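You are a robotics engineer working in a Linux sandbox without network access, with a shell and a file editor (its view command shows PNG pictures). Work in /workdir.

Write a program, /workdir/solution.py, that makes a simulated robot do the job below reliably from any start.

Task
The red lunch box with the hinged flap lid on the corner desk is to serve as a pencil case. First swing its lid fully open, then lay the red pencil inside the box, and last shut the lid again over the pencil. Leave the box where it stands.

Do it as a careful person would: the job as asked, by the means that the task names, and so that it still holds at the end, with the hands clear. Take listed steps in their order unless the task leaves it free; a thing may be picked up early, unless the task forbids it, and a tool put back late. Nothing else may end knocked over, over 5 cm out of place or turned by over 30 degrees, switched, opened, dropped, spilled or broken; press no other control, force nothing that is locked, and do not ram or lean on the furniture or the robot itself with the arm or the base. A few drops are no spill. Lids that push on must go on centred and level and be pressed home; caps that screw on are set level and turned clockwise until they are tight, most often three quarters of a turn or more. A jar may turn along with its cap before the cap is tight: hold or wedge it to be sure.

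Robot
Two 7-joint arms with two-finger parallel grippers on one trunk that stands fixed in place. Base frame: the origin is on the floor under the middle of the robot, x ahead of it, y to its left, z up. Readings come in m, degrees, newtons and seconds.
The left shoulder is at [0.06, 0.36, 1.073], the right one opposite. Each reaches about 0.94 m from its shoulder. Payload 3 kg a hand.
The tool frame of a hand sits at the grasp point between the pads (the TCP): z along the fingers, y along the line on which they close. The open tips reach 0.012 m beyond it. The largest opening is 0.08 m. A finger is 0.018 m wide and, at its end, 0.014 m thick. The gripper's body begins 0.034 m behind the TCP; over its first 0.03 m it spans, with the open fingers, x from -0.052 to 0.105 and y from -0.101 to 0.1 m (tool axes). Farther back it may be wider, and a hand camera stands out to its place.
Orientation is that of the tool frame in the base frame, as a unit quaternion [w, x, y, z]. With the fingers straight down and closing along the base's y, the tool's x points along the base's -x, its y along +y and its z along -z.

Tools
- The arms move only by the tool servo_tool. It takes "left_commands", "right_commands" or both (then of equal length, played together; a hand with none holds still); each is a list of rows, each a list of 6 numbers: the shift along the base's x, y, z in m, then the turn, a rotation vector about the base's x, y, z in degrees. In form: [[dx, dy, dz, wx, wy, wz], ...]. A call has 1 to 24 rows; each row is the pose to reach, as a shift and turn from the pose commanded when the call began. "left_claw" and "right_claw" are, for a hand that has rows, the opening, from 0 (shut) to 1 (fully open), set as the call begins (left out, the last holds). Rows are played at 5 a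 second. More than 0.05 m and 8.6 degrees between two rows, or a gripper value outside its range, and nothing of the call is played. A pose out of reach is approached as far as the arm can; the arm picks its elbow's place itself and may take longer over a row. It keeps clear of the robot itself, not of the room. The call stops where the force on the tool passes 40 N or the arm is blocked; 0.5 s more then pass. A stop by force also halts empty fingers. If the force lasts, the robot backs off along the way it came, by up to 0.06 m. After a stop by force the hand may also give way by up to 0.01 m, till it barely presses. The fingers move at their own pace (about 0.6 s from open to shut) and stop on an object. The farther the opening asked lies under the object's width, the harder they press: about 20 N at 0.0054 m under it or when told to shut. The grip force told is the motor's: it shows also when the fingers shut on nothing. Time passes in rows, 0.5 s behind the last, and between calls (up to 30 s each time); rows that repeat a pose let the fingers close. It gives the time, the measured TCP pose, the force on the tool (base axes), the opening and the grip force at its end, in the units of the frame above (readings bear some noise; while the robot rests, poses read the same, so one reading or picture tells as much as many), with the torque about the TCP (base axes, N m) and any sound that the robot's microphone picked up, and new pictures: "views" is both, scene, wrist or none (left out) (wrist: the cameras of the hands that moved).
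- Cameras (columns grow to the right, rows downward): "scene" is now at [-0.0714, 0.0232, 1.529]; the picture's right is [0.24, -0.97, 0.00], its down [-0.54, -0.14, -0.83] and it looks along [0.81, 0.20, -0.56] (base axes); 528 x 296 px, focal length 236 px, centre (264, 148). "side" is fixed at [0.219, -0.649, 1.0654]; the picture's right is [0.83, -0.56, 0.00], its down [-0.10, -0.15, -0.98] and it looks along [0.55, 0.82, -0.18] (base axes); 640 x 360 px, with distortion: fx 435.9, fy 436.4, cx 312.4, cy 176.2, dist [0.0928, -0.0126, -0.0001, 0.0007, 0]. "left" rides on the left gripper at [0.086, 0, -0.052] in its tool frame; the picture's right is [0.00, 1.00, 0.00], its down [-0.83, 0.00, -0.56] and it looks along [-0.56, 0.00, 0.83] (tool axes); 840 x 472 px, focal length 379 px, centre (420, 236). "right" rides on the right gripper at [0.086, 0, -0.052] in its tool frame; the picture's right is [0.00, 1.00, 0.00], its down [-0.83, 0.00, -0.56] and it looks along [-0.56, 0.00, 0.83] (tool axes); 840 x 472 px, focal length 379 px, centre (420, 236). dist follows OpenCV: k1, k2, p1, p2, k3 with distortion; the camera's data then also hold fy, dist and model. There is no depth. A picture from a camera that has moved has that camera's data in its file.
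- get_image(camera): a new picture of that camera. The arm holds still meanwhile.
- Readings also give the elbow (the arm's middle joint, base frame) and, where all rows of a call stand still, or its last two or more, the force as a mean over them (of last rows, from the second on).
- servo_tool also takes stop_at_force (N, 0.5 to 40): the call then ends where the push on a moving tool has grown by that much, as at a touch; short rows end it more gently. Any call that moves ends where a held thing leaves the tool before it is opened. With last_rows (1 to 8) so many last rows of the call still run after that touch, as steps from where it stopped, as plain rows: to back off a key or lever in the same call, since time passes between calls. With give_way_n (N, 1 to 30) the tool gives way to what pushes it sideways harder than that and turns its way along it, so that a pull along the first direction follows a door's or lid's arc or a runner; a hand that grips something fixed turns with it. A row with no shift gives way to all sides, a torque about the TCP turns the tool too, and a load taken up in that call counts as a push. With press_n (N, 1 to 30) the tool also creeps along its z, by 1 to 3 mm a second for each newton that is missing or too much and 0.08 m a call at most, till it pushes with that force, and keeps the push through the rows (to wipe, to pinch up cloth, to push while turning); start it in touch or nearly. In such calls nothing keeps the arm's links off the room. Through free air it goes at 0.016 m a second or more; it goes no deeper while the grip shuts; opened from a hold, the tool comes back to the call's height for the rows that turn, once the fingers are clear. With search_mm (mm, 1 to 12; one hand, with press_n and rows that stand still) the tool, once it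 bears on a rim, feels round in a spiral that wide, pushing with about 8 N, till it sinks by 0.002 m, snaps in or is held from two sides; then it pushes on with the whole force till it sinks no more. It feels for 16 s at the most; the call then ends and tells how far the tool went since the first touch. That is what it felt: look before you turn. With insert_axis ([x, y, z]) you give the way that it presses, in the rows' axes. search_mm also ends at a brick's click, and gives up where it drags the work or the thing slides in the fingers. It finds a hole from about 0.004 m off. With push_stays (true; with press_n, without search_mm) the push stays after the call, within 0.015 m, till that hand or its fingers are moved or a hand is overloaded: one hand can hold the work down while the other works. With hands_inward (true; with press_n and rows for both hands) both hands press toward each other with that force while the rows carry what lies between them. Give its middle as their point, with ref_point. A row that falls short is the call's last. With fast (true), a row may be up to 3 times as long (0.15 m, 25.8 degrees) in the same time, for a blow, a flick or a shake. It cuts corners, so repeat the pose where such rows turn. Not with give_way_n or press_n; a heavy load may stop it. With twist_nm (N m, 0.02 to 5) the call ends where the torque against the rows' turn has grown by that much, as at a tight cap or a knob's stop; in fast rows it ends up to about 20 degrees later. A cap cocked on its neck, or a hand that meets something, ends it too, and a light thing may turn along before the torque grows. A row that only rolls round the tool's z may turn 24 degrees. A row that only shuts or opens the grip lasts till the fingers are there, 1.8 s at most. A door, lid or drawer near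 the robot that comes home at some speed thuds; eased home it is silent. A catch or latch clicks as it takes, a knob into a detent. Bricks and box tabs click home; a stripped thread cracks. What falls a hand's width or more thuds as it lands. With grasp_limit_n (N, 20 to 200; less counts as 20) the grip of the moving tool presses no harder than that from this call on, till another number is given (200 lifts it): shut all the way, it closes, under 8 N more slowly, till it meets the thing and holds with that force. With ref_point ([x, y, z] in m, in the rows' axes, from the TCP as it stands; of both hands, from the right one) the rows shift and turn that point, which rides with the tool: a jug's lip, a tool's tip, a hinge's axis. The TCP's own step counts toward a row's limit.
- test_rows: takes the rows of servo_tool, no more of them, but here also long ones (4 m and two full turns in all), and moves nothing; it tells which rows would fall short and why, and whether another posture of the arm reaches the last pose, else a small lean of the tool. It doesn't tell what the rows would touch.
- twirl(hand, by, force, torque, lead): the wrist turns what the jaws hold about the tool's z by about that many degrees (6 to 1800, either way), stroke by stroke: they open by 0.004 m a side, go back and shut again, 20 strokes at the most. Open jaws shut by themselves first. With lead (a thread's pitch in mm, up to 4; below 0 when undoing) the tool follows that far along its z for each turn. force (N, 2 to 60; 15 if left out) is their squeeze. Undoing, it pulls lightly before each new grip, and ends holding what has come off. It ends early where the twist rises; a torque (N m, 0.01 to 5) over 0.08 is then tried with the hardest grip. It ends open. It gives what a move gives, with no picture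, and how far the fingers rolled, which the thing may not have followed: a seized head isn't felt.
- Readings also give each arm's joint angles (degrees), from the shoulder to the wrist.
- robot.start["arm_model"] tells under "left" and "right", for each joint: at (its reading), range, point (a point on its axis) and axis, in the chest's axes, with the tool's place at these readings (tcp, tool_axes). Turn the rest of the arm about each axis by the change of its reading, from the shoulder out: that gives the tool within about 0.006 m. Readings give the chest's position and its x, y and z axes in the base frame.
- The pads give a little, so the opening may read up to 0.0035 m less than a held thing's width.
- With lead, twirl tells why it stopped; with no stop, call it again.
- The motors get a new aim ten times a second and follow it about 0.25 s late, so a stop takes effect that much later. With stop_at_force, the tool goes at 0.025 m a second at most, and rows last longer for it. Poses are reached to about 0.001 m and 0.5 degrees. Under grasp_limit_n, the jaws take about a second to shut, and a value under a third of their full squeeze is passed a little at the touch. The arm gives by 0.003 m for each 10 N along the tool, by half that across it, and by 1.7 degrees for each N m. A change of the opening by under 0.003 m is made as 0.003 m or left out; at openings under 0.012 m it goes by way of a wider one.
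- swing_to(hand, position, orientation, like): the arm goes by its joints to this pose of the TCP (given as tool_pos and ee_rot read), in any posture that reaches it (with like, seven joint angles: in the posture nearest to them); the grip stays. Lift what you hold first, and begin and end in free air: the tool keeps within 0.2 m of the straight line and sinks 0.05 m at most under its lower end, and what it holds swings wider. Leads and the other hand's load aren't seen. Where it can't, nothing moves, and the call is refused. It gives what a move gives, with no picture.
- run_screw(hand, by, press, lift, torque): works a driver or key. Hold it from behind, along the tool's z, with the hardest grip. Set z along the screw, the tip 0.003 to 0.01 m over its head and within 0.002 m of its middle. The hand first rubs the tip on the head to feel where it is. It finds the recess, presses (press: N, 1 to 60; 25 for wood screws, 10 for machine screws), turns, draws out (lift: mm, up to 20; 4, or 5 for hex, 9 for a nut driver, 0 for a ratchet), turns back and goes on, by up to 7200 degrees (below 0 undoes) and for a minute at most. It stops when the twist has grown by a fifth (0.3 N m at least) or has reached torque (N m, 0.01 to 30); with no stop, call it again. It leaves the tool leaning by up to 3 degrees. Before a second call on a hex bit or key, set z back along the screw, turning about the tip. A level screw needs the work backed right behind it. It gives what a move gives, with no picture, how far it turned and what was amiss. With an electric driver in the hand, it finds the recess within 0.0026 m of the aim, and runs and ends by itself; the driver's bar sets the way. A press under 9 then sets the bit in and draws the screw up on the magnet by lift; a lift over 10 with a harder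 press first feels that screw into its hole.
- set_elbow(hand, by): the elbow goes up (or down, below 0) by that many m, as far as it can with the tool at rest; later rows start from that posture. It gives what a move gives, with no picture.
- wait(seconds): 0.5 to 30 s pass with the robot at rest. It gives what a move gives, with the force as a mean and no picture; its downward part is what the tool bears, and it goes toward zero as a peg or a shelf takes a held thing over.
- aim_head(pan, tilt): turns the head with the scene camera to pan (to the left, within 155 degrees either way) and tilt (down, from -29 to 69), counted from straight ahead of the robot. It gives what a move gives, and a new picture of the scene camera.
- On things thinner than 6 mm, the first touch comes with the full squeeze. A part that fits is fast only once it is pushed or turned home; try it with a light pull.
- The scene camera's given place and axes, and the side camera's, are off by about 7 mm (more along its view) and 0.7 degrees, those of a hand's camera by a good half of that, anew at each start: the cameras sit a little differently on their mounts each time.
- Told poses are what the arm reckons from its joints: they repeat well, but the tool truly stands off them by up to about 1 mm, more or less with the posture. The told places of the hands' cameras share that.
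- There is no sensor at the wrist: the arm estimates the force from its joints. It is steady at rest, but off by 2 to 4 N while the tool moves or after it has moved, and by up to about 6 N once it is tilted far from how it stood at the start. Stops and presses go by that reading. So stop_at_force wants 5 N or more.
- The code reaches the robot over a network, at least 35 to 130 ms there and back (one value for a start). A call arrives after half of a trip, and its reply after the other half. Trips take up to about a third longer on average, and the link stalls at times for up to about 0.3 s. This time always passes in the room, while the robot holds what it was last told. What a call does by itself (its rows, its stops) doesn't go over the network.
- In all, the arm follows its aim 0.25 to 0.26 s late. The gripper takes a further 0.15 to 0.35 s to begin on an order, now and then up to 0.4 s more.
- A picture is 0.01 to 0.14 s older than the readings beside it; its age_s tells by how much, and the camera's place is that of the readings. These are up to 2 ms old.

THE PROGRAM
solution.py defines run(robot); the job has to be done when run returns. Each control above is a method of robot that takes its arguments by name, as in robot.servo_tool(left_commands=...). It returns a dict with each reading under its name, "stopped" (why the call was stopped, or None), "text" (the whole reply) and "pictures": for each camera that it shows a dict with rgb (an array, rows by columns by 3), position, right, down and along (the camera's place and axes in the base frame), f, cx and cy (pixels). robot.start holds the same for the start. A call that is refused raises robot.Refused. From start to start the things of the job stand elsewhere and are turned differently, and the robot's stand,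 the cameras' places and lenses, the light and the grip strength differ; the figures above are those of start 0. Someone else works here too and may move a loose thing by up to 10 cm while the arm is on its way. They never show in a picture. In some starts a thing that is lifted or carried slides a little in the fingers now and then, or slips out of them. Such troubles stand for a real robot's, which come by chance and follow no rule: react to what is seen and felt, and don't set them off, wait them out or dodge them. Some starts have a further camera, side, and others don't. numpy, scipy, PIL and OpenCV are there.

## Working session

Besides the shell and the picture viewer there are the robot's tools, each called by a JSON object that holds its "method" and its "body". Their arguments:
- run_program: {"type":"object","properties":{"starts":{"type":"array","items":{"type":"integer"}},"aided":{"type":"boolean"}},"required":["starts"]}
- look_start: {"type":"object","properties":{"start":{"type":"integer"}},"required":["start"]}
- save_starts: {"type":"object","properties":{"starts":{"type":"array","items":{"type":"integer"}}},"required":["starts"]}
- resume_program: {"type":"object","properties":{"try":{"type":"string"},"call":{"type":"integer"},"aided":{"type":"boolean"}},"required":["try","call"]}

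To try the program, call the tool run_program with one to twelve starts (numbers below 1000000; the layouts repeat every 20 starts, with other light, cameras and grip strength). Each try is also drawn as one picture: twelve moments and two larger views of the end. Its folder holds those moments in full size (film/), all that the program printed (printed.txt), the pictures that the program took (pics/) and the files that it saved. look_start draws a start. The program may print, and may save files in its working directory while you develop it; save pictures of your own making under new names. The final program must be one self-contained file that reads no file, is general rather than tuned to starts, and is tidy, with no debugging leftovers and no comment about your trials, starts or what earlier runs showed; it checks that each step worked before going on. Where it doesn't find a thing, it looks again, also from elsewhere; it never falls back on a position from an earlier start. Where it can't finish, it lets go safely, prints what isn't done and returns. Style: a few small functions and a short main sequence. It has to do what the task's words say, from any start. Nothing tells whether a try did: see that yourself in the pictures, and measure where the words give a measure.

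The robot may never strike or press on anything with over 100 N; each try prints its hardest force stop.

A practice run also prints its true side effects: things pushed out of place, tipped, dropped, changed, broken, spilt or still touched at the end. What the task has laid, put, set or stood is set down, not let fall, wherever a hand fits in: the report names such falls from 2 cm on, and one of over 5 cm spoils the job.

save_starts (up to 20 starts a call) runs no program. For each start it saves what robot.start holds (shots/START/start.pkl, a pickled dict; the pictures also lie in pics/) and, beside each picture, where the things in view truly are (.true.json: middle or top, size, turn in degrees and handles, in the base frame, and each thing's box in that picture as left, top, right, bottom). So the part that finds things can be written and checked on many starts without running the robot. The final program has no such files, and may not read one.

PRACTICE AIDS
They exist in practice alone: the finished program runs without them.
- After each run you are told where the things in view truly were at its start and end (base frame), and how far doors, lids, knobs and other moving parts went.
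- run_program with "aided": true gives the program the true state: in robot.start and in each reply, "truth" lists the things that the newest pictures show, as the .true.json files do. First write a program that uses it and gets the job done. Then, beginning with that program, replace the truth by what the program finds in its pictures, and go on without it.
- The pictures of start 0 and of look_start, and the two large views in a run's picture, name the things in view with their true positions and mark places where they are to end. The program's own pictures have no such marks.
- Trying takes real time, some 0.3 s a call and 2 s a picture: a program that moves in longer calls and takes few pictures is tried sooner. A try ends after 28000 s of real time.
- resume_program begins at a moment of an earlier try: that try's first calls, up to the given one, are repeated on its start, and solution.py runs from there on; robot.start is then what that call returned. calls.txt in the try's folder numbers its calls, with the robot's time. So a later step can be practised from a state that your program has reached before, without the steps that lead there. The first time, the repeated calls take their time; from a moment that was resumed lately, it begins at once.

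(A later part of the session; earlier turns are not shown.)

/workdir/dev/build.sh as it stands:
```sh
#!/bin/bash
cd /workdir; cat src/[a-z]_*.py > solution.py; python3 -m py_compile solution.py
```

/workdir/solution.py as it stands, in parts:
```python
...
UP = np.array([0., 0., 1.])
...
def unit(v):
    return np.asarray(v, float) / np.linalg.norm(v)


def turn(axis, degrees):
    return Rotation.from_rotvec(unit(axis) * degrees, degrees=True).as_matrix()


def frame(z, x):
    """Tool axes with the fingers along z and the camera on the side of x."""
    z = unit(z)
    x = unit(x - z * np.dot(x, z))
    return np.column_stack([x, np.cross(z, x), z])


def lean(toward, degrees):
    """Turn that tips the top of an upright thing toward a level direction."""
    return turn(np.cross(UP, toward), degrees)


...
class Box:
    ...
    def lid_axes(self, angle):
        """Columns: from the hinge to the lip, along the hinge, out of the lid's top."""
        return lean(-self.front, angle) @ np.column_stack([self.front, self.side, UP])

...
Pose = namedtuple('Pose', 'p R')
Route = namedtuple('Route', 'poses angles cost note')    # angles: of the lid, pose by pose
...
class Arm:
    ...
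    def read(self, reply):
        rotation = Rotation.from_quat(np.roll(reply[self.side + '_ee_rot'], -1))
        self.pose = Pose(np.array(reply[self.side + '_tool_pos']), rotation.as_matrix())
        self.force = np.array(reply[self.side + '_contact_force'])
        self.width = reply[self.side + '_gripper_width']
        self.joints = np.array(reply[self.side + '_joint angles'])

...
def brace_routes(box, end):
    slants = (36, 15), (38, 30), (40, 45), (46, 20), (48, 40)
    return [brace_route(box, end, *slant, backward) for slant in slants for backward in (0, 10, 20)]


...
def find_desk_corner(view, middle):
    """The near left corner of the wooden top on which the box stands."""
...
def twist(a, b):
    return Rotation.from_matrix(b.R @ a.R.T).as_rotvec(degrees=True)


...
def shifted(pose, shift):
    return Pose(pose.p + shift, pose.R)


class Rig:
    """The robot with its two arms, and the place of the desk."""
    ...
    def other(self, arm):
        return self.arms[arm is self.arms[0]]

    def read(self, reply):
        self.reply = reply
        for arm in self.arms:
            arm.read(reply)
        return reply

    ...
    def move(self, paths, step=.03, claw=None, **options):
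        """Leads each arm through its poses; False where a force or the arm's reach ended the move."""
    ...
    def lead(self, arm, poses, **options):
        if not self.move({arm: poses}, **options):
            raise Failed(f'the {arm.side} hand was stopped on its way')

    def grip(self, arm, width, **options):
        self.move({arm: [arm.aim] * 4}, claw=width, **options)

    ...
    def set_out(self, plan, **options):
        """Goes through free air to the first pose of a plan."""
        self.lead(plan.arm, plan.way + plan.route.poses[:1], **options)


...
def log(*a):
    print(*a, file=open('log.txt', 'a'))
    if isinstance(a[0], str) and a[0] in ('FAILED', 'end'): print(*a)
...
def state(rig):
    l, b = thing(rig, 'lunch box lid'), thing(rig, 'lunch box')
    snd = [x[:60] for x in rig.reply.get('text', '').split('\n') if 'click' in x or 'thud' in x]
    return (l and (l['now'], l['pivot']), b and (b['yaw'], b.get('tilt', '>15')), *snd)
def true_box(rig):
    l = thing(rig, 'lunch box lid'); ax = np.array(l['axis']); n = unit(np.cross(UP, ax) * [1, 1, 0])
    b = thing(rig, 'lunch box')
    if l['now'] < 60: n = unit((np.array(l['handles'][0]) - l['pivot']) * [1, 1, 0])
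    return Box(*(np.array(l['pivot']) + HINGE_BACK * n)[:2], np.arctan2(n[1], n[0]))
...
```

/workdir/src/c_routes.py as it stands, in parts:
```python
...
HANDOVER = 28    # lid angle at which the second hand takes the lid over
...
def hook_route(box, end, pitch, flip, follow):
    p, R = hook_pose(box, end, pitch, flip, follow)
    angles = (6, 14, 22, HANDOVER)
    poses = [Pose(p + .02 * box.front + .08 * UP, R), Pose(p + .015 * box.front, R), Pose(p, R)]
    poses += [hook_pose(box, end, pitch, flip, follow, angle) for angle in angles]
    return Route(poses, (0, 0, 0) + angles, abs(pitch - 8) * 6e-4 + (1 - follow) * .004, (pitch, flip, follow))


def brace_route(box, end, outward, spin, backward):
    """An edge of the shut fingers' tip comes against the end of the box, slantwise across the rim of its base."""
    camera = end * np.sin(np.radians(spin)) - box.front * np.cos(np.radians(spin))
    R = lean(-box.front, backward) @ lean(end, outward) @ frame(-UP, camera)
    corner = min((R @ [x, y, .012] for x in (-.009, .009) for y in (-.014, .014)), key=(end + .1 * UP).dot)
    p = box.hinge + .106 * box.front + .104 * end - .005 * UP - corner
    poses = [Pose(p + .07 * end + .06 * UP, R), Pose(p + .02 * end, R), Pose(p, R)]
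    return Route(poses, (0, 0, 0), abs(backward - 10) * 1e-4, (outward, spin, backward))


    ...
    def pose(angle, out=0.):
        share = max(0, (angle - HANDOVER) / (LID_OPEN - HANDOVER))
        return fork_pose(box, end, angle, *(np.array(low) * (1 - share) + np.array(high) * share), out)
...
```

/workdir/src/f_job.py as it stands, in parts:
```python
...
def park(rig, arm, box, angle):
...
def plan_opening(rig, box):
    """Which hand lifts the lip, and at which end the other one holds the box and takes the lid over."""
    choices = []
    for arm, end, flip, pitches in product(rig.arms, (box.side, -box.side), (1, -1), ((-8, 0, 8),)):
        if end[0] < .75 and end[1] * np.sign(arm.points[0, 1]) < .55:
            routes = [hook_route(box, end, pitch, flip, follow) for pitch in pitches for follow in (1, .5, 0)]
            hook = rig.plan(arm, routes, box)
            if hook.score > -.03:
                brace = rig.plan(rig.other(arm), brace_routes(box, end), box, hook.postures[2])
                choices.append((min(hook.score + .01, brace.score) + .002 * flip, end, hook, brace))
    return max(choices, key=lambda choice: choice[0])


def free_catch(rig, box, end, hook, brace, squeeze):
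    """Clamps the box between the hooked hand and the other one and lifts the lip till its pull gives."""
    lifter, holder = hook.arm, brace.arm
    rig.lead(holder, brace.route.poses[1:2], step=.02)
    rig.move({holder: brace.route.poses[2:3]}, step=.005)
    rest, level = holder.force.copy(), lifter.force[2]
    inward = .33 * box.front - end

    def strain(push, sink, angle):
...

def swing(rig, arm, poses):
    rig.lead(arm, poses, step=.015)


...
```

```bash
cd /workdir; python3 - <<'E'
import re
s=open('src/f_job.py').read()
a=s.index('def free_catch'); b=s.index('def swing')
s=s[:a]+'''def strain_catch(rig, box, end, lifter, holder, idle):
    """Clamps the box between the hands, ever harder, and lifts the lip till its pull is gone."""
    seat, axis, most = lifter.aim, np.cross(UP, end), 37
    for k in range(26):
        hold, pull = holder.force - idle[holder], lifter.force - idle[lifter]
        lifted = lifter.pose.p[2] - seat.p[2]
        B = np.array([box.front, end, UP])  #DEV
        log(k, 'H', np.round(B @ hold), round(np.linalg.norm(holder.force)), round(holder.pose.p[2] * 1e3), 'L', np.round(B @ pull), round(lifted * 1e3), lifter.width, state(rig)[0][0], state(rig)[1])  #DEV
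        if lifter.width < .052 or most < 33:
            return False
        if lifted > .008 and -pull[2] < 6 and hold[2] > 10:
            return True
        load = (hold - pull * [1, 1, 0]) * [.5, .5, 1]
        size = np.linalg.norm(load) + min(9, .5 * (most - np.linalg.norm(holder.force)))
        wanted = size * unit(end - .3 * box.front + np.clip(.5 + .02 * k, .7, .85) * UP)
        push = np.clip((wanted - load) * 5e-4, -.004, .004)
        rise = np.clip(min(.0015 + .0006 * k, .012) - lifted, -.002, .003)
        upright = turn(axis, -twist(seat, lifter.pose) @ axis) @ lifter.aim.R
        goals = {holder: [shifted(holder.aim, -push)], lifter: [Pose(lifter.aim.p + [*push[:2], rise], upright)]}
        if not rig.move(goals, step=.0012):
            most -= 1
    return False


def free_catch(rig, box):
    score, end, hook, brace = plan_opening(rig, box)
    lifter, holder = hook.arm, brace.arm
    log('plan', lifter.side, np.round(end, 2), round(hook.score, 3), hook.route.note, round(brace.score, 3), brace.route.note)  #DEV
    rig.set_out(hook, claw=.08)
    rig.lead(lifter, hook.route.poses[1:2], step=.02)
    rig.lead(lifter, hook.route.poses[2:3], step=.004)
    rig.grip(lifter, .05, grasp_limit_n=200)
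    log('grip', lifter.width, rig.reply[lifter.side + '_finger_force'], state(rig))  #DEV
    rig.set_out(brace, claw=0)
    rig.lead(holder, brace.route.poses[1:2], step=.02)
    idle = {arm: arm.force for arm in rig.arms}
    rig.move({holder: brace.route.poses[2:3]}, step=.004)
    freed = strain_catch(rig, box, end, lifter, holder, idle)
    rest = Pose(np.r_[lifter.pose.p[:2], hook.route.poses[2].p[2] + .006 * freed], hook.route.poses[2].R)
    rig.move({holder: [shifted(holder.pose, .002 * end)], lifter: [rest]}, step=.003)
    rig.move({holder: [shifted(holder.aim, .025 * end), brace.route.poses[0]]})
    rig.grip(lifter, .08)
    rig.move({lifter: [shifted(rest, .02 * box.front), hook.route.poses[0]]}, step=.02)
    log('freed', freed, state(rig))  #DEV
    return freed


'''+s[b:]
open('src/f_job.py','w').write(s)
s=open('src/c_routes.py').read()
s=s.replace(".106 * box.front + .104 * end",".108 * box.front + .104 * end")
s=s.replace("""    angles = (6, 14, 22, HANDOVER)
""","""    angles = (5,)
""")
open('src/c_routes.py','w').write(s)
s=open('src/f_job.py').read()
s=s.replace("for pitch in pitches for follow in (1, .5, 0)]","for pitch in pitches for follow in (1,)]")
open('src/f_job.py','w').write(s)
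E
cat > dev/e44.py <<'E'
def run(robot):
    rig = Rig(robot); box = true_box(rig)
    rig.corner = find_desk_corner(robot.start['pictures']['scene'], box.middle)
    try:
        for arm in rig.arms: park(rig, arm, box, 0)
        free_catch(rig, true_box(rig))
        for arm in rig.arms: park(rig, arm, box, 0)
    except Failed as f: log('FAILED', f)
    log('end', state(rig))
E
bash dev/build.sh; cat dev/e44.py >> solution.py; cat dev/t.py; cat dev/t3.py
```

```text
import sys,pickle,time; sys.path.insert(0,'dev')
from summ import truth,anchor
for f in ('a_geo','b_arm','c_routes'): exec(open(f'src/{f}.py').read())
exec(open('dev/diag.py').read())
np.set_printoptions(suppress=True,precision=0,linewidth=200)
for s in map(int,sys.argv[1:]):
    st=pickle.load(open(f'shots/{s}/start.pkl','rb')); l=truth(s)['lunch box lid']
    h=np.array(l['handles'][0])-l['pivot']; hd=np.arctan2(h[1],h[0]); c=np.array(l['pivot'][:2])+.071*unit(h[:2])
    box=Box(*c,hd); place=anchor(truth(s))+[-.112,.379,0]
    arms=[Arm(st,'left'),Arm(st,'right')]
    for a,y in zip(arms,(.33,-.33)):
        a.joints=a.inverse(a.zero[None],Pose(np.array([.38,y,1.05]),frame(-UP,np.array([-1.,0,0]))),30)[0][0]
    t0=time.time(); out=[]
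    for (A,B),sg,k in product((arms,arms[::-1]),(1,-1),(1,-1)):
        end=box.side*sg
        hk=A.plan([hook_route(box,end,p,k,f) for p in (-8,0,8,15,22) for f in (1,.5,0)],box,place,B.balls(B.joints[None])[0])
        msg=f'{A.side[0]} end {np.degrees(np.arctan2(end[1],end[0])):4.0f} {hk.score*1000:3.0f} {hk.route.note} '
        if hk.score>-.05:
            br=B.plan(brace_routes(box,end),box,place,A.balls(hk.postures[2][None])[0])
            msg+=f' brace {br.score*1000:3.0f} {br.route.note} '+diag(br,box,place,A.balls(hk.postures[2][None])[0])
            if br.score>-.05:
                fk=B.plan(fork_routes(box,end,HANDOVER,105),box,place,A.balls(hk.postures[-1][None])[0],br.postures[0],True)
                msg+=f' fork {fk.score*1000:3.0f} '+diag(fk,box,place,A.balls(hk.postures[-1][None])[0],br.postures[0])
                out.append((min(hk.score,br.score),msg))
    print('start',s,'dir',round(np.degrees(hd)),np.round(c*100), max(out)[1] if out else None)
exec(open('dev/t.py').read().split('for s in')[0])
for s in map(int,sys.argv[1:]):
    st=pickle.load(open(f'shots/{s}/start.pkl','rb')); l=truth(s)['lunch box lid']
    h=np.array(l['handles'][0])-l['pivot']; hd=np.arctan2(h[1],h[0]); c=np.array(l['pivot'][:2])+.071*unit(h[:2])
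    box=Box(*c,hd); place=anchor(truth(s))+[-.112,.379,0]
    arms=[Arm(st,'left'),Arm(st,'right')]
    for a,y in zip(arms,(.33,-.33)):
        a.joints=a.inverse(a.zero[None],Pose(np.array([.38,y,1.05]),frame(-UP,np.array([-1.,0,0]))),30)[0][0]
    out={}
    for (A,B),sg,k in product((arms,arms[::-1]),(1,-1),(1,-1)):
        end=box.side*sg
        if end[0]>.75: continue
        hk=A.plan([hook_route(box,end,p,k,f) for p in (0,8,15,22) for f in (1,0)],box,place,B.balls(B.joints[None])[0])
        if hk.score>-.02:
            for sp in (90,-90,0):
                br=B.plan([r for r in brace_routes(box,end) if r.note[1]==sp],box,place,A.balls(hk.postures[2][None])[0])
                o=(round(min(br.score,hk.score+.01)*1000),A.side[0],hk.route.note[:2],br.route.note,diag(br,box,place,A.balls(hk.postures[2][None])[0]).split(') ')[0][:22])
                out[sp]=max(out.get(sp,o),o)
    print(s,round(np.degrees(hd)),*out.values())
```

{"method": "run_program", "body": {"starts": [4,11,13,1,17,24,31,33,27,29], "aided": true}}

```text
start 4: the program ran to its end; ended at 77 s after 42 calls; force stops 2, the hardest at 40 N; side effects: none; picture: runs/059_start4/film.png
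truly, at the start (base frame, m): lunch box lid middle [0.786, -0.193, 0.797], turned to -0.0 degrees (shut 0.0, open 105.0); pencil middle [0.761, 0.075, 0.734], turned 92.0 degrees; circuit sketch middle [0.707, 0.064, 0.73], its own corners [[0.599, 0.082, 0.73], [0.681, -0.042, 0.73], [0.814, 0.046, 0.73], [0.733, 0.17, 0.731]], 100% lying open; memory card box middle [0.819, 0.231, 0.741], turned 20.0 degrees
truly, at the end (base frame, m): lunch box lid middle [0.797, -0.189, 0.801], turned to 2.6 degrees (shut 0.0, open 105.0); pencil middle [0.761, 0.075, 0.734], turned 92.0 degrees; lunch box top [0.798, -0.189, 0.734], turned -78.0 degrees
truly, parts that move: lunch box lid turns from 0 (shut) to 105 (open) degrees: -0 at the start, -0 to 5.4 on the way, 2.6 at the end; office chair seat turns from 0 (shut) to 360 (open) degrees: -0 at the start, -0 to -0 on the way, -0 at the end
end ((2.6, [0.868, -0.174, 0.775]), None)

start 11: the program ran to its end; ended at 71 s after 38 calls; force stops 1, the hardest at 40 N; side effects: none; picture: runs/059_start11/film.png
truly, at the start (base frame, m): lunch box lid middle [0.677, -0.123, 0.797], turned to -0.0 degrees (shut 0.0, open 105.0); pencil middle [0.76, 0.134, 0.734], turned 123.0 degrees; circuit sketch middle [0.657, 0.114, 0.73], its own corners [[0.549, 0.132, 0.73], [0.631, 0.008, 0.73], [0.764, 0.096, 0.73], [0.683, 0.22, 0.73]], 100% lying open; fleece wrap middle [0.82, -0.511, 0.79], its own corners [[1.117, -0.591, 0.765], [0.635, -0.237, 0.658], [0.739, -0.497, 0.42], [1.018, -0.633, 0.594]], 17% lying open; memory card box middle [0.769, 0.281, 0.741], turned 20.0 degrees; lunch box middle [0.677, -0.12, 0.752], turned 6.0 degrees; coaster middle [0.769, 0.281, 0.732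], turned 0.0 degrees
truly, at the end (base frame, m): lunch box lid middle [0.666, -0.139, 0.797], turned to -0.0 degrees (shut 0.0, open 105.0); pencil middle [0.76, 0.134, 0.734], turned 123.0 degrees; lunch box middle [0.666, -0.137, 0.752], turned 6.0 degrees; circuit sketch middle [0.657, 0.114, 0.73], its own corners [[0.549, 0.132, 0.73], [0.631, 0.008, 0.73], [0.764, 0.096, 0.73], [0.683, 0.22, 0.73]], 100% lying open
truly, parts that move: lunch box lid turns from 0 (shut) to 105 (open) degrees: -0 at the start, -0 to 0.2 on the way, -0 at the end; office chair seat turns from 0 (shut) to 360 (open) degrees: -0 at the start, -0 to -0 on the way, -0 at the end
end ((-0.0, [0.659, -0.066, 0.775]), (6.0, 0))

start 13: the program ran to its end; ended at 77 s after 40 calls; force stops 3, the hardest at 40 N; side effects: none; picture: runs/059_start13/film.png
truly, at the start (base frame, m): lunch box lid middle [0.771, -0.162, 0.797], turned to -0.0 degrees (shut 0.0, open 105.0); pencil middle [0.767, 0.085, 0.734], turned -50.0 degrees; circuit sketch middle [0.707, 0.064, 0.73], its own corners [[0.599, 0.082, 0.73], [0.681, -0.042, 0.73], [0.814, 0.046, 0.73], [0.733, 0.17, 0.731]], 100% lying open; memory card box middle [0.819, 0.231, 0.741], turned 20.0 degrees
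truly, at the end (base frame, m): lunch box lid middle [0.778, -0.188, 0.801], turned to 2.6 degrees (shut 0.0, open 105.0); pencil middle [0.767, 0.085, 0.734], turned -50.0 degrees
truly, parts that move: lunch box lid turns from 0 (shut) to 105 (open) degrees: -0 at the start, -0 to 6.6 on the way, 2.6 at the end; office chair seat turns from 0 (shut) to 360 (open) degrees: -0 at the start, -0 to -0 on the way, -0 at the end
end ((2.6, [0.8, -0.119, 0.775]), None)

start 1: the program ran to its end; ended at 78 s after 42 calls; force stops 1, the hardest at 41 N; side effects: none; picture: runs/059_start1/film.png
truly, at the start (base frame, m): lunch box lid middle [0.865, -0.106, 0.797], turned to -0.0 degrees (shut 0.0, open 105.0); pencil middle [0.752, 0.128, 0.734], turned -142.0 degrees; circuit sketch middle [0.757, 0.114, 0.73], its own corners [[0.649, 0.132, 0.731], [0.731, 0.008, 0.73], [0.864, 0.096, 0.73], [0.783, 0.22, 0.731]], 100% lying open; memory card box middle [0.869, 0.281, 0.741], turned 20.0 degrees; coaster middle [0.869, 0.281, 0.732], turned 0.0 degrees
truly, at the end (base frame, m): lunch box lid middle [0.859, -0.108, 0.797], turned to -0.0 degrees (shut 0.0, open 105.0); pencil middle [0.752, 0.128, 0.734], turned -142.0 degrees
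truly, parts that move: lunch box lid turns from 0 (shut) to 105 (open) degrees: -0 at the start, -0 to 0.1 on the way, -0 at the end; office chair seat turns from 0 (shut) to 360 (open) degrees: -0 at the start, -0 to -0 on the way, -0 at the end
end ((-0.0, [0.864, -0.035, 0.775]), None)

start 17: the program ran to its end; ended at 82 s after 44 calls; force stops 1, the hardest at 40 N; side effects: none; picture: runs/059_start17/film.png
truly, at the start (base frame, m): lunch box lid middle [0.837, -0.017, 0.797], turned to -0.0 degrees (shut 0.0, open 105.0); pencil middle [0.678, 0.291, 0.734], turned 18.0 degrees; circuit sketch middle [0.707, 0.214, 0.73], its own corners [[0.599, 0.232, 0.73], [0.681, 0.108, 0.73], [0.814, 0.196, 0.73], [0.733, 0.32, 0.73]], 100% lying open
truly, at the end (base frame, m): lunch box lid middle [0.832, -0.012, 0.797], turned to -0.0 degrees (shut 0.0, open 105.0); pencil middle [0.678, 0.291, 0.734], turned 18.0 degrees
truly, parts that move: lunch box lid turns from 0 (shut) to 105 (open) degrees: -0 at the start, -0 to 0.4 on the way, -0 at the end
end ((-0.0, [0.832, -0.086, 0.775]), None)

start 24: the program ran to its end; ended at 66 s after 30 calls; force stops 1, the hardest at 40 N; side effects: none; picture: runs/059_start24/film.png
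truly, at the start (base frame, m): lunch box lid middle [0.786, -0.193, 0.797], turned to -0.0 degrees (shut 0.0, open 105.0); pencil middle [0.761, 0.075, 0.734], turned 92.0 degrees; circuit sketch middle [0.707, 0.064, 0.73], its own corners [[0.599, 0.082, 0.73], [0.681, -0.042, 0.73], [0.814, 0.046, 0.73], [0.733, 0.17, 0.731]], 100% lying open; memory card box middle [0.819, 0.231, 0.741], turned 20.0 degrees
truly, at the end (base frame, m): lunch box lid middle [0.792, -0.185, 0.801], turned to 2.6 degrees (shut 0.0, open 105.0); pencil middle [0.761, 0.075, 0.734], turned 92.0 degrees; lunch box top [0.794, -0.185, 0.734], turned -76.0 degrees
truly, parts that move: lunch box lid turns from 0 (shut) to 105 (open) degrees: -0 at the start, -0 to 5.1 on the way, 2.6 at the end
end ((2.6, [0.863, -0.167, 0.775]), None)

start 31: the program ran to its end; ended at 76 s after 41 calls; force stops 1, the hardest at 40 N; side effects: none; picture: runs/059_start31/film.png
truly, at the start (base frame, m): lunch box lid middle [0.677, -0.123, 0.797], turned to -0.0 degrees (shut 0.0, open 105.0); pencil middle [0.76, 0.134, 0.734], turned 123.0 degrees; circuit sketch middle [0.657, 0.114, 0.73], its own corners [[0.549, 0.132, 0.73], [0.631, 0.008, 0.73], [0.764, 0.096, 0.73], [0.683, 0.22, 0.73]], 100% lying open; memory card box middle [0.769, 0.281, 0.741], turned 20.0 degrees; lunch box middle [0.677, -0.12, 0.752], turned 6.0 degrees; coaster middle [0.769, 0.281, 0.732], turned 0.0 degrees
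truly, at the end (base frame, m): lunch box lid middle [0.666, -0.129, 0.797], turned to -0.0 degrees (shut 0.0, open 105.0); pencil middle [0.76, 0.134, 0.734], turned 123.0 degrees; circuit sketch middle [0.657, 0.114, 0.73], its own corners [[0.549, 0.132, 0.73], [0.631, 0.008, 0.73], [0.764, 0.096, 0.73], [0.683, 0.22, 0.73]], 100% lying open; lunch box middle [0.666, -0.126, 0.752], turned 7.0 degrees
truly, parts that move: lunch box lid turns from 0 (shut) to 105 (open) degrees: -0 at the start, -0 to 0.5 on the way, -0 at the end; office chair seat turns from 0 (shut) to 360 (open) degrees: -0 at the start, -0 to -0 on the way, -0 at the end
end ((-0.0, [0.657, -0.056, 0.775]), (7.0, 0))

start 33: the program ran to its end; ended at 68 s after 41 calls; force stops 1, the hardest at 40 N; side effects: none; picture: runs/059_start33/film.png
truly, at the start (base frame, m): lunch box lid middle [0.771, -0.162, 0.797], turned to -0.0 degrees (shut 0.0, open 105.0); pencil middle [0.767, 0.085, 0.734], turned -50.0 degrees; circuit sketch middle [0.707, 0.064, 0.73], its own corners [[0.599, 0.082, 0.73], [0.681, -0.042, 0.73], [0.814, 0.046, 0.73], [0.733, 0.17, 0.731]], 100% lying open; memory card box middle [0.819, 0.231, 0.741], turned 20.0 degrees; coaster middle [0.819, 0.231, 0.732], turned 0.0 degrees
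truly, at the end (base frame, m): lunch box lid middle [0.768, -0.165, 0.801], turned to 2.6 degrees (shut 0.0, open 105.0); pencil middle [0.767, 0.085, 0.734], turned -50.0 degrees
truly, parts that move: lunch box lid turns from 0 (shut) to 105 (open) degrees: -0 at the start, -0 to 4 on the way, 2.6 at the end; office chair seat turns from 0 (shut) to 360 (open) degrees: -0 at the start, -0 to -0 on the way, -0 at the end
end ((2.6, [0.783, -0.094, 0.775]), None)

start 27: the program ran to its end; ended at 52 s after 21 calls; force stops 0; side effects: none; picture: runs/059_start27/film.png
truly, at the start (base frame, m): lunch box lid middle [0.715, -0.085, 0.797], turned to -0.0 degrees (shut 0.0, open 105.0); pencil middle [0.77, 0.171, 0.734], turned 103.0 degrees; circuit sketch middle [0.707, 0.164, 0.73], its own corners [[0.599, 0.182, 0.73], [0.681, 0.058, 0.73], [0.814, 0.146, 0.73], [0.733, 0.27, 0.731]], 100% lying open; lunch box middle [0.715, -0.088, 0.752], turned 173.0 degrees
truly, at the end (base frame, m): lunch box lid middle [0.712, -0.082, 0.801], turned to 2.6 degrees (shut 0.0, open 105.0); pencil middle [0.77, 0.171, 0.734], turned 103.0 degrees
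truly, parts that move: lunch box lid turns from 0 (shut) to 105 (open) degrees: -0 at the start, -0 to 4.3 on the way, 2.6 at the end
end ((2.6, [0.705, -0.154, 0.775]), None)

start 29: the program ran to its end; ended at 70 s after 41 calls; force stops 0; side effects: none; picture: runs/059_start29/film.png
truly, at the start (base frame, m): lunch box lid middle [0.697, -0.043, 0.797], turned to -0.0 degrees (shut 0.0, open 105.0); pencil middle [0.679, 0.222, 0.734], turned 59.0 degrees; circuit sketch middle [0.657, 0.214, 0.73], its own corners [[0.549, 0.232, 0.73], [0.631, 0.108, 0.73], [0.764, 0.196, 0.73], [0.683, 0.32, 0.731]], 100% lying open; mug cover middle [0.915, 0.229, 0.834], turned 0.0 degrees
truly, at the end (base frame, m): lunch box lid middle [0.698, -0.048, 0.801], turned to 2.6 degrees (shut 0.0, open 105.0); pencil middle [0.679, 0.222, 0.734], turned 59.0 degrees; circuit sketch middle [0.657, 0.214, 0.73], its own corners [[0.549, 0.232, 0.73], [0.631, 0.108, 0.73], [0.764, 0.196, 0.73], [0.683, 0.32, 0.731]], 100% lying open
truly, parts that move: lunch box lid turns from 0 (shut) to 105 (open) degrees: -0 at the start, -0 to 5.1 on the way, 2.6 at the end
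end ((2.6, [0.752, -0.096, 0.775]), None)
```

```bash
cd /workdir; for s in 11 1 17 31; do echo == $s; grep -v park runs/059_start$s/log.txt | cut -c1-110 | awk 'NR<=2 || NR%2==0 || /!!/'; done
```

```text
== 11
plan right [-0.99 -0.11  0.  ] 0.01 (8, 1, 1) 0.005 (38, 30, 20)
grip 0.0604 20.7 ((-0.0, [0.669, -0.049, 0.775]), (6.0, 0))
1 H [-4. 10.  4.] 14 768 L [  3. -11.  -2.] 0 0.0598 0.0 (6.0, 0)
3 H [-8. 21. 12.] 27 766 L [  5. -22. -10.] 2 0.0604 0.1 (6.0, 1)
5 H [-10.  26.  17.] 35 764 L [  8. -25. -15.] 4 0.0612 0.1 (6.0, 1)
7 H [-8. 27. 19.] 35 765 L [  7. -26. -16.] 5 0.0615 0.1 (6.0, 2)
9 H [-9. 28. 19.] 37 765 L [  7. -28. -17.] 6 0.0615 0.1 (5.0, 2)
11 H [-9. 28. 21.] 38 766 L [  8. -29. -22.] 7 0.0615 0.1 (5.0, 3)
13 H [-8. 27. 19.] 36 766 L [  8. -26. -20.] 9 0.0619 0.2 (5.0, 3)
15 H [-8. 26. 21.] 37 766 L [  8. -26. -19.] 10 0.0619 0.2 (5.0, 3)
17 H [-9. 28. 22.] 38 766 L [  6. -28. -22.] 11 0.0619 0.2 (5.0, 4)
19 H [-9. 27. 22.] 38 766 L [  6. -26. -21.] 13 0.0619 0.2 (5.0, 5)
   !! stopped in row 2 (left hand): the force on the tool passed its limit at 40 N (the readings are from afte
20 H [1. 6. 1.] 7 766 L [-2. -8. -2.] 12 0.0588 0.0 (5.0, 6)
22 H [-9. 18. 12.] 26 763 L [  6. -19.  -5.] 12 0.0592 0.1 (4.0, 7)
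end ((-0.0, [0.659, -0.066, 0.775]), (6.0, 0))
== 1
plan right [-1.   0.1 -0. ] 0.01 (8, 1, 1) 0.006 (36, 15, 20)
grip 0.056 38.1 ((-0.0, [0.872, -0.031, 0.78]), (-7.0, 3))
1 H [-5. 13.  7.] 16 768 L [  4. -10.  -2.] 2 0.0548 -0.0 (-7.0, 4)
3 H [-9. 28. 14.] 33 767 L [  5. -26. -11.] 1 0.0552 0.0 (-8.0, 3)
5 H [-11.  29.  20.] 38 768 L [  6. -26. -16.] 2 0.0552 0.1 (-8.0, 3)
7 H [-11.  28.  21.] 37 769 L [  7. -28. -21.] 4 0.0552 0.1 (-8.0, 4)
9 H [-9. 30. 21.] 38 770 L [  7. -30. -23.] 6 0.0552 0.1 (-8.0, 4)
11 H [-10.  28.  22.] 37 770 L [  8. -29. -24.] 7 0.0552 0.1 (-8.0, 4)
13 H [-9. 30. 21.] 38 771 L [  7. -29. -25.] 8 0.0552 0.1 (-8.0, 5)
15 H [-8. 27. 21.] 36 771 L [  8. -27. -25.] 9 0.0556 0.1 (-8.0, 5)
17 H [-8. 28. 22.] 37 772 L [  7. -28. -28.] 11 0.0556 0.1 (-8.0, 6)
19 H [-9. 25. 22.] 36 772 L [  8. -26. -27.] 12 0.0556 0.1 (-7.0, 6)
21 H [-8. 28. 24.] 38 772 L [  8. -29. -28.] 13 0.0556 0.1 (-7.0, 6)
   !! stopped in row 1 (left hand): the force on the tool passed its limit at 41 N (the readings are from afte
22 H [-1. 14. -0.] 14 772 L [  0. -14.  -8.] 12 0.0548 0.0 (-8.0, 6)
24 H [-7. 19. 10.] 23 770 L [  5. -18. -13.] 12 0.0552 0.1 (-8.0, 6)
freed False ((-0.0, [0.864, -0.035, 0.775]), (-4.0, 0))
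== 17
plan left [-1.   -0.02  0.  ] 0.005 (8, 1, 1) 0.014 (36, 15, 20)
grip 0.0564 38.8 ((-0.0, [0.84, -0.092, 0.78]), (-178.0, 3))
1 H [-3. 12.  4.] 14 767 L [  2. -10.  -3.] 1 0.0551 -0.0 (-177.0, 3)
3 H [-8. 23. 13.] 27 764 L [  6. -22. -13.] 1 0.0554 0.1 (-176.0, 2)
5 H [-9. 27. 18.] 34 764 L [  6. -28. -20.] 2 0.0561 0.1 (-176.0, 3)
7 H [-9. 27. 23.] 37 765 L [  9. -27. -21.] 4 0.0561 0.3 (-176.0, 3)
9 H [-9. 30. 21.] 37 766 L [  9. -30. -23.] 6 0.0564 0.3 (-176.0, 4)
11 H [-9. 31. 21.] 38 767 L [  9. -32. -24.] 7 0.0564 0.3 (-176.0, 4)
13 H [-8. 29. 22.] 38 767 L [  8. -30. -26.] 8 0.0564 0.3 (-176.0, 4)
15 H [-8. 29. 23.] 38 767 L [  8. -31. -28.] 9 0.0568 0.4 (-176.0, 5)
   !! stopped in row 2 (left hand): the force on the tool passed its limit at 40 N (the readings are from afte
18 H [-4.  9.  8.] 13 768 L [  4. -11. -14.] 10 0.0551 0.1 (-176.0, 5)
20 H [-6. 20. 19.] 28 767 L [  7. -19. -18.] 11 0.0561 0.1 (-176.0, 6)
22 H [-7. 25. 22.] 34 767 L [  9. -25. -20.] 12 0.0561 0.2 (-176.0, 6)
24 H [-8. 28. 22.] 37 768 L [ 10. -29. -20.] 12 0.0564 0.2 (-176.0, 6)
freed False ((-0.0, [0.832, -0.086, 0.775]), (180.0, 0))
== 31
plan right [-0.99 -0.11  0.  ] 0.01 (8, 1, 1) 0.006 (38, 30, 20)
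grip 0.0573 43.0 ((-0.0, [0.669, -0.049, 0.778]), (5.0, 2))
1 H [-5. 11.  5.] 13 768 L [  4. -11.  -3.] 2 0.0569 -0.0 (5.0, 2)
3 H [-9. 24. 14.] 30 767 L [  6. -23.  -8.] 1 0.0573 0.1 (5.0, 2)
5 H [-10.  27.  20.] 36 767 L [  7. -27. -21.] 3 0.0573 0.2 (5.0, 2)
7 H [-11.  29.  22.] 38 768 L [  8. -29. -24.] 5 0.0573 0.3 (5.0, 3)
9 H [-10.  29.  21.] 38 769 L [  8. -28. -24.] 6 0.0573 0.3 (5.0, 3)
11 H [-10.  30.  21.] 39 770 L [  7. -29. -25.] 7 0.0573 0.3 (5.0, 4)
13 H [-9. 28. 19.] 36 770 L [  7. -27. -26.] 8 0.0577 0.3 (5.0, 4)
15 H [-9. 28. 22.] 38 770 L [  7. -27. -28.] 10 0.0577 0.3 (5.0, 5)
   !! stopped in row 1 (right hand): the force on the tool passed its limit at 40 N (the readings are from aft
18 H [-5. 13.  9.] 17 772 L [  4. -11. -12.] 10 0.0558 0.1 (4.0, 5)
20 H [-10.  23.  20.] 32 772 L [  7. -23. -21.] 12 0.0558 0.1 (4.0, 6)
22 H [-8. 24. 22.] 35 773 L [  7. -24. -22.] 12 0.0566 0.4 (4.0, 6)
24 H [-8. 26. 22.] 35 772 L [  7. -24. -19.] 12 0.0566 0.5 (4.0, 5)
freed False ((-0.0, [0.657, -0.056, 0.775]), (7.0, 0))
```

```bash
cd /workdir; for s in 4 13 24 33 27 29; do echo == $s; grep -v park runs/059_start$s/log.txt | cut -c1-110 | awk '{a[NR]=$0} END{print a[1]; print a[2]; for(i=NR-7;i<NR-1;i++) print a[i]}'; done
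```

```text
== 4
plan right [-0.23  0.97 -0.  ] 0.011 (8, 1, 1) 0.015 (36, 15, 0)
grip 0.0597 34.0 ((-0.0, [0.859, -0.175, 0.776]), (-77.0, 1))
21 H [-4. 11.  5.] 11 757 L [ 4. -9. -3.] 11 0.0578 5.2 (-80.0, 0)
22 H [-1. 17. 14.] 20 757 L [  1. -14.  -8.] 11 0.0578 5.3 (-80.0, 0)
23 H [-7. 19. 15.] 23 757 L [  7. -20.  -6.] 11 0.0578 5.2 (-80.0, 0)
   !! stopped in row 3 (left hand): the force on the tool passed its limit at 40 N (the readings are from afte
24 H [-0.  1.  1.] 3 757 L [-0. -4. -2.] 9 0.0566 4.9 (-81.0, 1)
25 H [-1.  6.  5.] 6 757 L [ 0. -8. -4.] 11 0.0566 5.4 (-81.0, 1)
== 13
plan right [-0.98  0.18 -0.  ] 0.01 (8, 1, 1) 0.008 (36, 15, 20)
grip 0.0589 31.9 ((-0.0, [0.784, -0.088, 0.776]), (-11.0, 1))
21 H [-8. 23. 20.] 31 759 L [  6. -23. -10.] 14 0.0582 6.6 (-18.0, 0)
22 H [-9. 22. 20.] 31 758 L [  8. -22.  -6.] 14 0.0586 6.4 (-18.0, 0)
23 H [-1.  5.  3.] 6 757 L [ 1. -5. -2.] 12 0.0578 5.8 (-18.0, 0)
24 H [-5. 13.  8.] 16 757 L [  3. -13.  -4.] 13 0.0578 6.0 (-19.0, 0)
25 H [-7. 19. 14.] 25 756 L [  5. -20.  -4.] 14 0.0579 6.3 (-19.0, 0)
   !! stopped in row 10 (right hand): the held thing left the tool; the commanded pose is now the measured one
== 24
plan right [-0.23  0.97 -0.  ] 0.011 (8, 1, 1) 0.019 (36, 15, 10)
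grip 0.0592 35.1 ((-0.0, [0.858, -0.175, 0.776]), (-77.0, 1))
10 H [-9. 26. 18.] 35 761 L [ 10. -29.  -5.] 6 0.0586 3.7 (-80.0, 0)
   !! stopped in row 1 (left hand): the force on the tool passed its limit at 40 N (the readings are from afte
11 H [-1.  7.  0.] 8 761 L [-1. -7. -3.] 6 0.057 3.2 (-81.0, 1)
12 H [-3. 10.  5.] 13 760 L [ 2. -9. -5.] 7 0.057 4.0 (-81.0, 0)
13 H [-4. 13. 10.] 18 759 L [  2. -14.  -5.] 9 0.057 5.0 (-81.0, 0)
14 H [-5. 18. 12.] 24 758 L [  7. -16.  -5.] 10 0.0572 5.1 (-81.0, 0)
== 33
plan right [-0.98  0.18 -0.  ] 0.01 (8, 1, 1) 0.006 (36, 15, 20)
grip 0.0601 21.2 ((-0.0, [0.784, -0.088, 0.775]), (-11.0, 0))
21 H [-8. 28. 22.] 38 764 L [  8. -25. -10.] 12 0.0617 3.3 (-13.0, 2)
22 H [-5. 25. 19.] 34 764 L [  7. -22.  -9.] 13 0.0617 3.3 (-13.0, 3)
23 H [-7. 26. 21.] 36 764 L [  9. -24.  -8.] 12 0.0617 3.3 (-13.0, 3)
24 H [-7. 26. 21.] 36 764 L [  9. -24.  -8.] 12 0.0617 3.3 (-13.0, 3)
25 H [-7. 26. 21.] 36 764 L [  9. -24.  -8.] 12 0.0617 3.3 (-13.0, 3)
   !! stopped in row 1 (left hand): the force on the tool passed its limit at 40 N (the readings are from afte
== 27
plan left [-0.99  0.11  0.  ] 0.01 (8, 1, 1) 0.002 (48, 40, 0)
grip 0.0587 27.7 ((-0.0, [0.707, -0.159, 0.775]), (174.0, 0))
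1 H [-3. 11.  5.] 10 764 L [ 2. -9. -2.] 0 0.0567 0.0 (175.0, 1)
2 H [-6. 19. 11.] 21 763 L [  6. -17. -10.] 0 0.0569 0.1 (175.0, 1)
3 H [-8. 25. 16.] 28 762 L [  7. -22. -14.] 2 0.0574 0.1 (175.0, 1)
4 H [-7. 28. 19.] 33 762 L [  6. -26. -18.] 3 0.0589 0.2 (176.0, 2)
5 H [-7. 26. 12.] 27 758 L [  9. -24.  -7.] 10 0.0598 4.2 (176.0, 0)
6 H [-9. 29. 20.] 34 758 L [  9. -28.  -3.] 10 0.0598 4.3 (176.0, 0)
== 29
plan left [-0.69 -0.72  0.  ] 0.011 (8, 1, 1) 0.018 (38, 30, 10)
grip 0.0584 34.8 ((-0.0, [0.75, -0.095, 0.777]), (-133.0, 1))
20 H [-8. 29. 22.] 37 755 L [  8. -24. -18.] 12 0.0592 5.1 (-130.0, 1)
21 H [-8. 29. 23.] 37 755 L [ 10. -25. -18.] 12 0.0592 5.1 (-130.0, 1)
22 H [-6. 29. 24.] 37 755 L [  7. -24. -18.] 12 0.0592 5.1 (-130.0, 1)
23 H [-8. 29. 22.] 37 755 L [  9. -25. -18.] 12 0.0592 5.1 (-130.0, 1)
24 H [-8. 29. 22.] 37 755 L [  9. -25. -18.] 12 0.0592 5.1 (-130.0, 1)
25 H [-7. 27. 23.] 36 755 L [  9. -24. -18.] 12 0.0592 5.1 (-130.0, 1)
```

```bash
cd /workdir; cat > dev/e45.py <<'E'
def hookv(box, end, pitch, roll, yaw, off, flip=1):
    R = turn(np.cross(end, box.front), yaw) @ lean(box.front, pitch) @ lean(end, roll) @ frame(-UP, flip * box.front)
    ledge = box.hinge + box.lid_axes(0) @ [.1405 + off + .031 * np.sin(np.radians(yaw)), 0, .031 * np.sin(np.radians(roll))] - .0033 * end
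    p = ledge - R @ [-.009 * flip, 0, -.005]
    return Route([Pose(p + .02 * box.front + .08 * UP, R), Pose(p + .015 * box.front, R), Pose(p, R)], (0, 0, 0), 0, None)

def press_home(rig, box):
    spot = box.hinge + .12 * box.front + .042 * UP
    routes = [Route([Pose(spot + h * UP, lean(np.array([-1., 0, 0]), l) @ frame(-UP, turn(UP, y) @ [1, 0, 0])) for h in (.05, .012, -.012)], (0, 0, 0), l * 1e-4, None) for y in (90, 180, 270) for l in (0, 12, 24)]
    plan = max((rig.plan(a, routes, box) for a in rig.arms), key=lambda p: p.score)
    rig.set_out(plan, claw=0); rig.lead(plan.arm, plan.route.poses[1:2])
    f0 = plan.arm.force[2]; out = []
    for k in range(12):
        ok = rig.move({plan.arm: [shifted(plan.arm.aim, -.003 * UP)]}, step=.001)
        out.append((round(plan.arm.force[2] - f0), state(rig)[0][0]))
        if 'click' in rig.reply['text'] or not ok or out[-1][0] > 25: break
    log('press', out, 'click' in rig.reply['text'])
    rig.move({plan.arm: plan.route.poses[:1]}); park(rig, plan.arm, box, 0)

def attempt(rig, box, lifter, end, v):
    holder = rig.other(lifter); pitch, roll, yaw, off, F = v
    hook = rig.plan(lifter, [hookv(box, end, pitch, roll, yaw, off)], box)
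    brace = rig.plan(holder, brace_routes(box, end), box, hook.postures[2])
    rig.set_out(hook, claw=.08)
    rig.lead(lifter, hook.route.poses[1:2], step=.02)
    rig.lead(lifter, hook.route.poses[2:3], step=.004)
    rig.grip(lifter, .05, grasp_limit_n=200)
    log('V', v, round(hook.score, 3), round(brace.score, 3), lifter.width, state(rig))
    rig.set_out(brace, claw=0)
    rig.lead(holder, brace.route.poses[1:2], step=.02)
    idle = {arm: arm.force for arm in rig.arms}
    rig.move({holder: brace.route.poses[2:3]}, step=.004)
    seat, axis, out, after = lifter.aim, np.cross(UP, end), [], 0
    for k in range(21):
        hold, pull = holder.force - idle[holder], lifter.force - idle[lifter]
        lifted = lifter.pose.p[2] - seat.p[2]
        lid = state(rig)[0][0]
        out.append(f'{hold[2]:.0f}/{-pull[2]:.0f}/{lid}')
        after += lid > 2.4
        if lifter.width < .052 or after > 1: break
        load = (hold - pull * [1, 1, 0]) * [.5, .5, 1]
        wanted = min(8 + 2 * k, 35.5) * unit(end - F * box.front + .8 * UP)
        push = np.clip((wanted - load) * 5e-4, -.004, .004)
        rise = np.clip(min(.0015 + .0005 * k, .008) - lifted, -.002, .003)
        upright = turn(axis, -twist(seat, lifter.pose) @ axis) @ lifter.aim.R
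        goals = {holder: [shifted(holder.aim, -push)], lifter: [Pose(lifter.aim.p + [*push[:2], rise], upright)]}
        if not rig.move(goals, step=.0012): break
    log('   ', *out[2:], lifter.width, state(rig)[1])
    freed = state(rig)[0][0] > 2
    rest = Pose(np.r_[lifter.pose.p[:2], seat.p[2] + .006 * freed], seat.R)
    rig.move({holder: [shifted(holder.pose, .002 * end)], lifter: [rest]}, step=.003)
    rig.move({holder: [shifted(holder.aim, .025 * end), brace.route.poses[0]]})
    rig.grip(lifter, .08)
    rig.move({lifter: [shifted(rest, .02 * box.front), hook.route.poses[0]]}, step=.02)
    for arm in (holder, lifter): park(rig, arm, box, 0)
    if state(rig)[0][0] > 1: press_home(rig, true_box(rig))

VARIANTS = [(8, 12, 0, .001, .3), (0, 12, 0, .001, .25), (4, 16, 2.5, .0005, .25), (-6, 8, 0, .001, .25), (4, 12, 0, .003, .15)]
def run(robot):
    rig = Rig(robot); box = true_box(rig)
    rig.corner = find_desk_corner(robot.start['pictures']['scene'], box.middle)
    try:
        for arm in rig.arms: park(rig, arm, box, 0)
        _, end, hook, _ = plan_opening(rig, true_box(rig))
        for v in VARIANTS:
            box = true_box(rig)
            attempt(rig, box, hook.arm, box.side * np.sign(box.side @ end), v)
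    except Failed as f: log('FAILED', f)
    log('end', state(rig))
E
bash dev/build.sh; cat dev/e45.py >> solution.py
```

```text
(no output)
```

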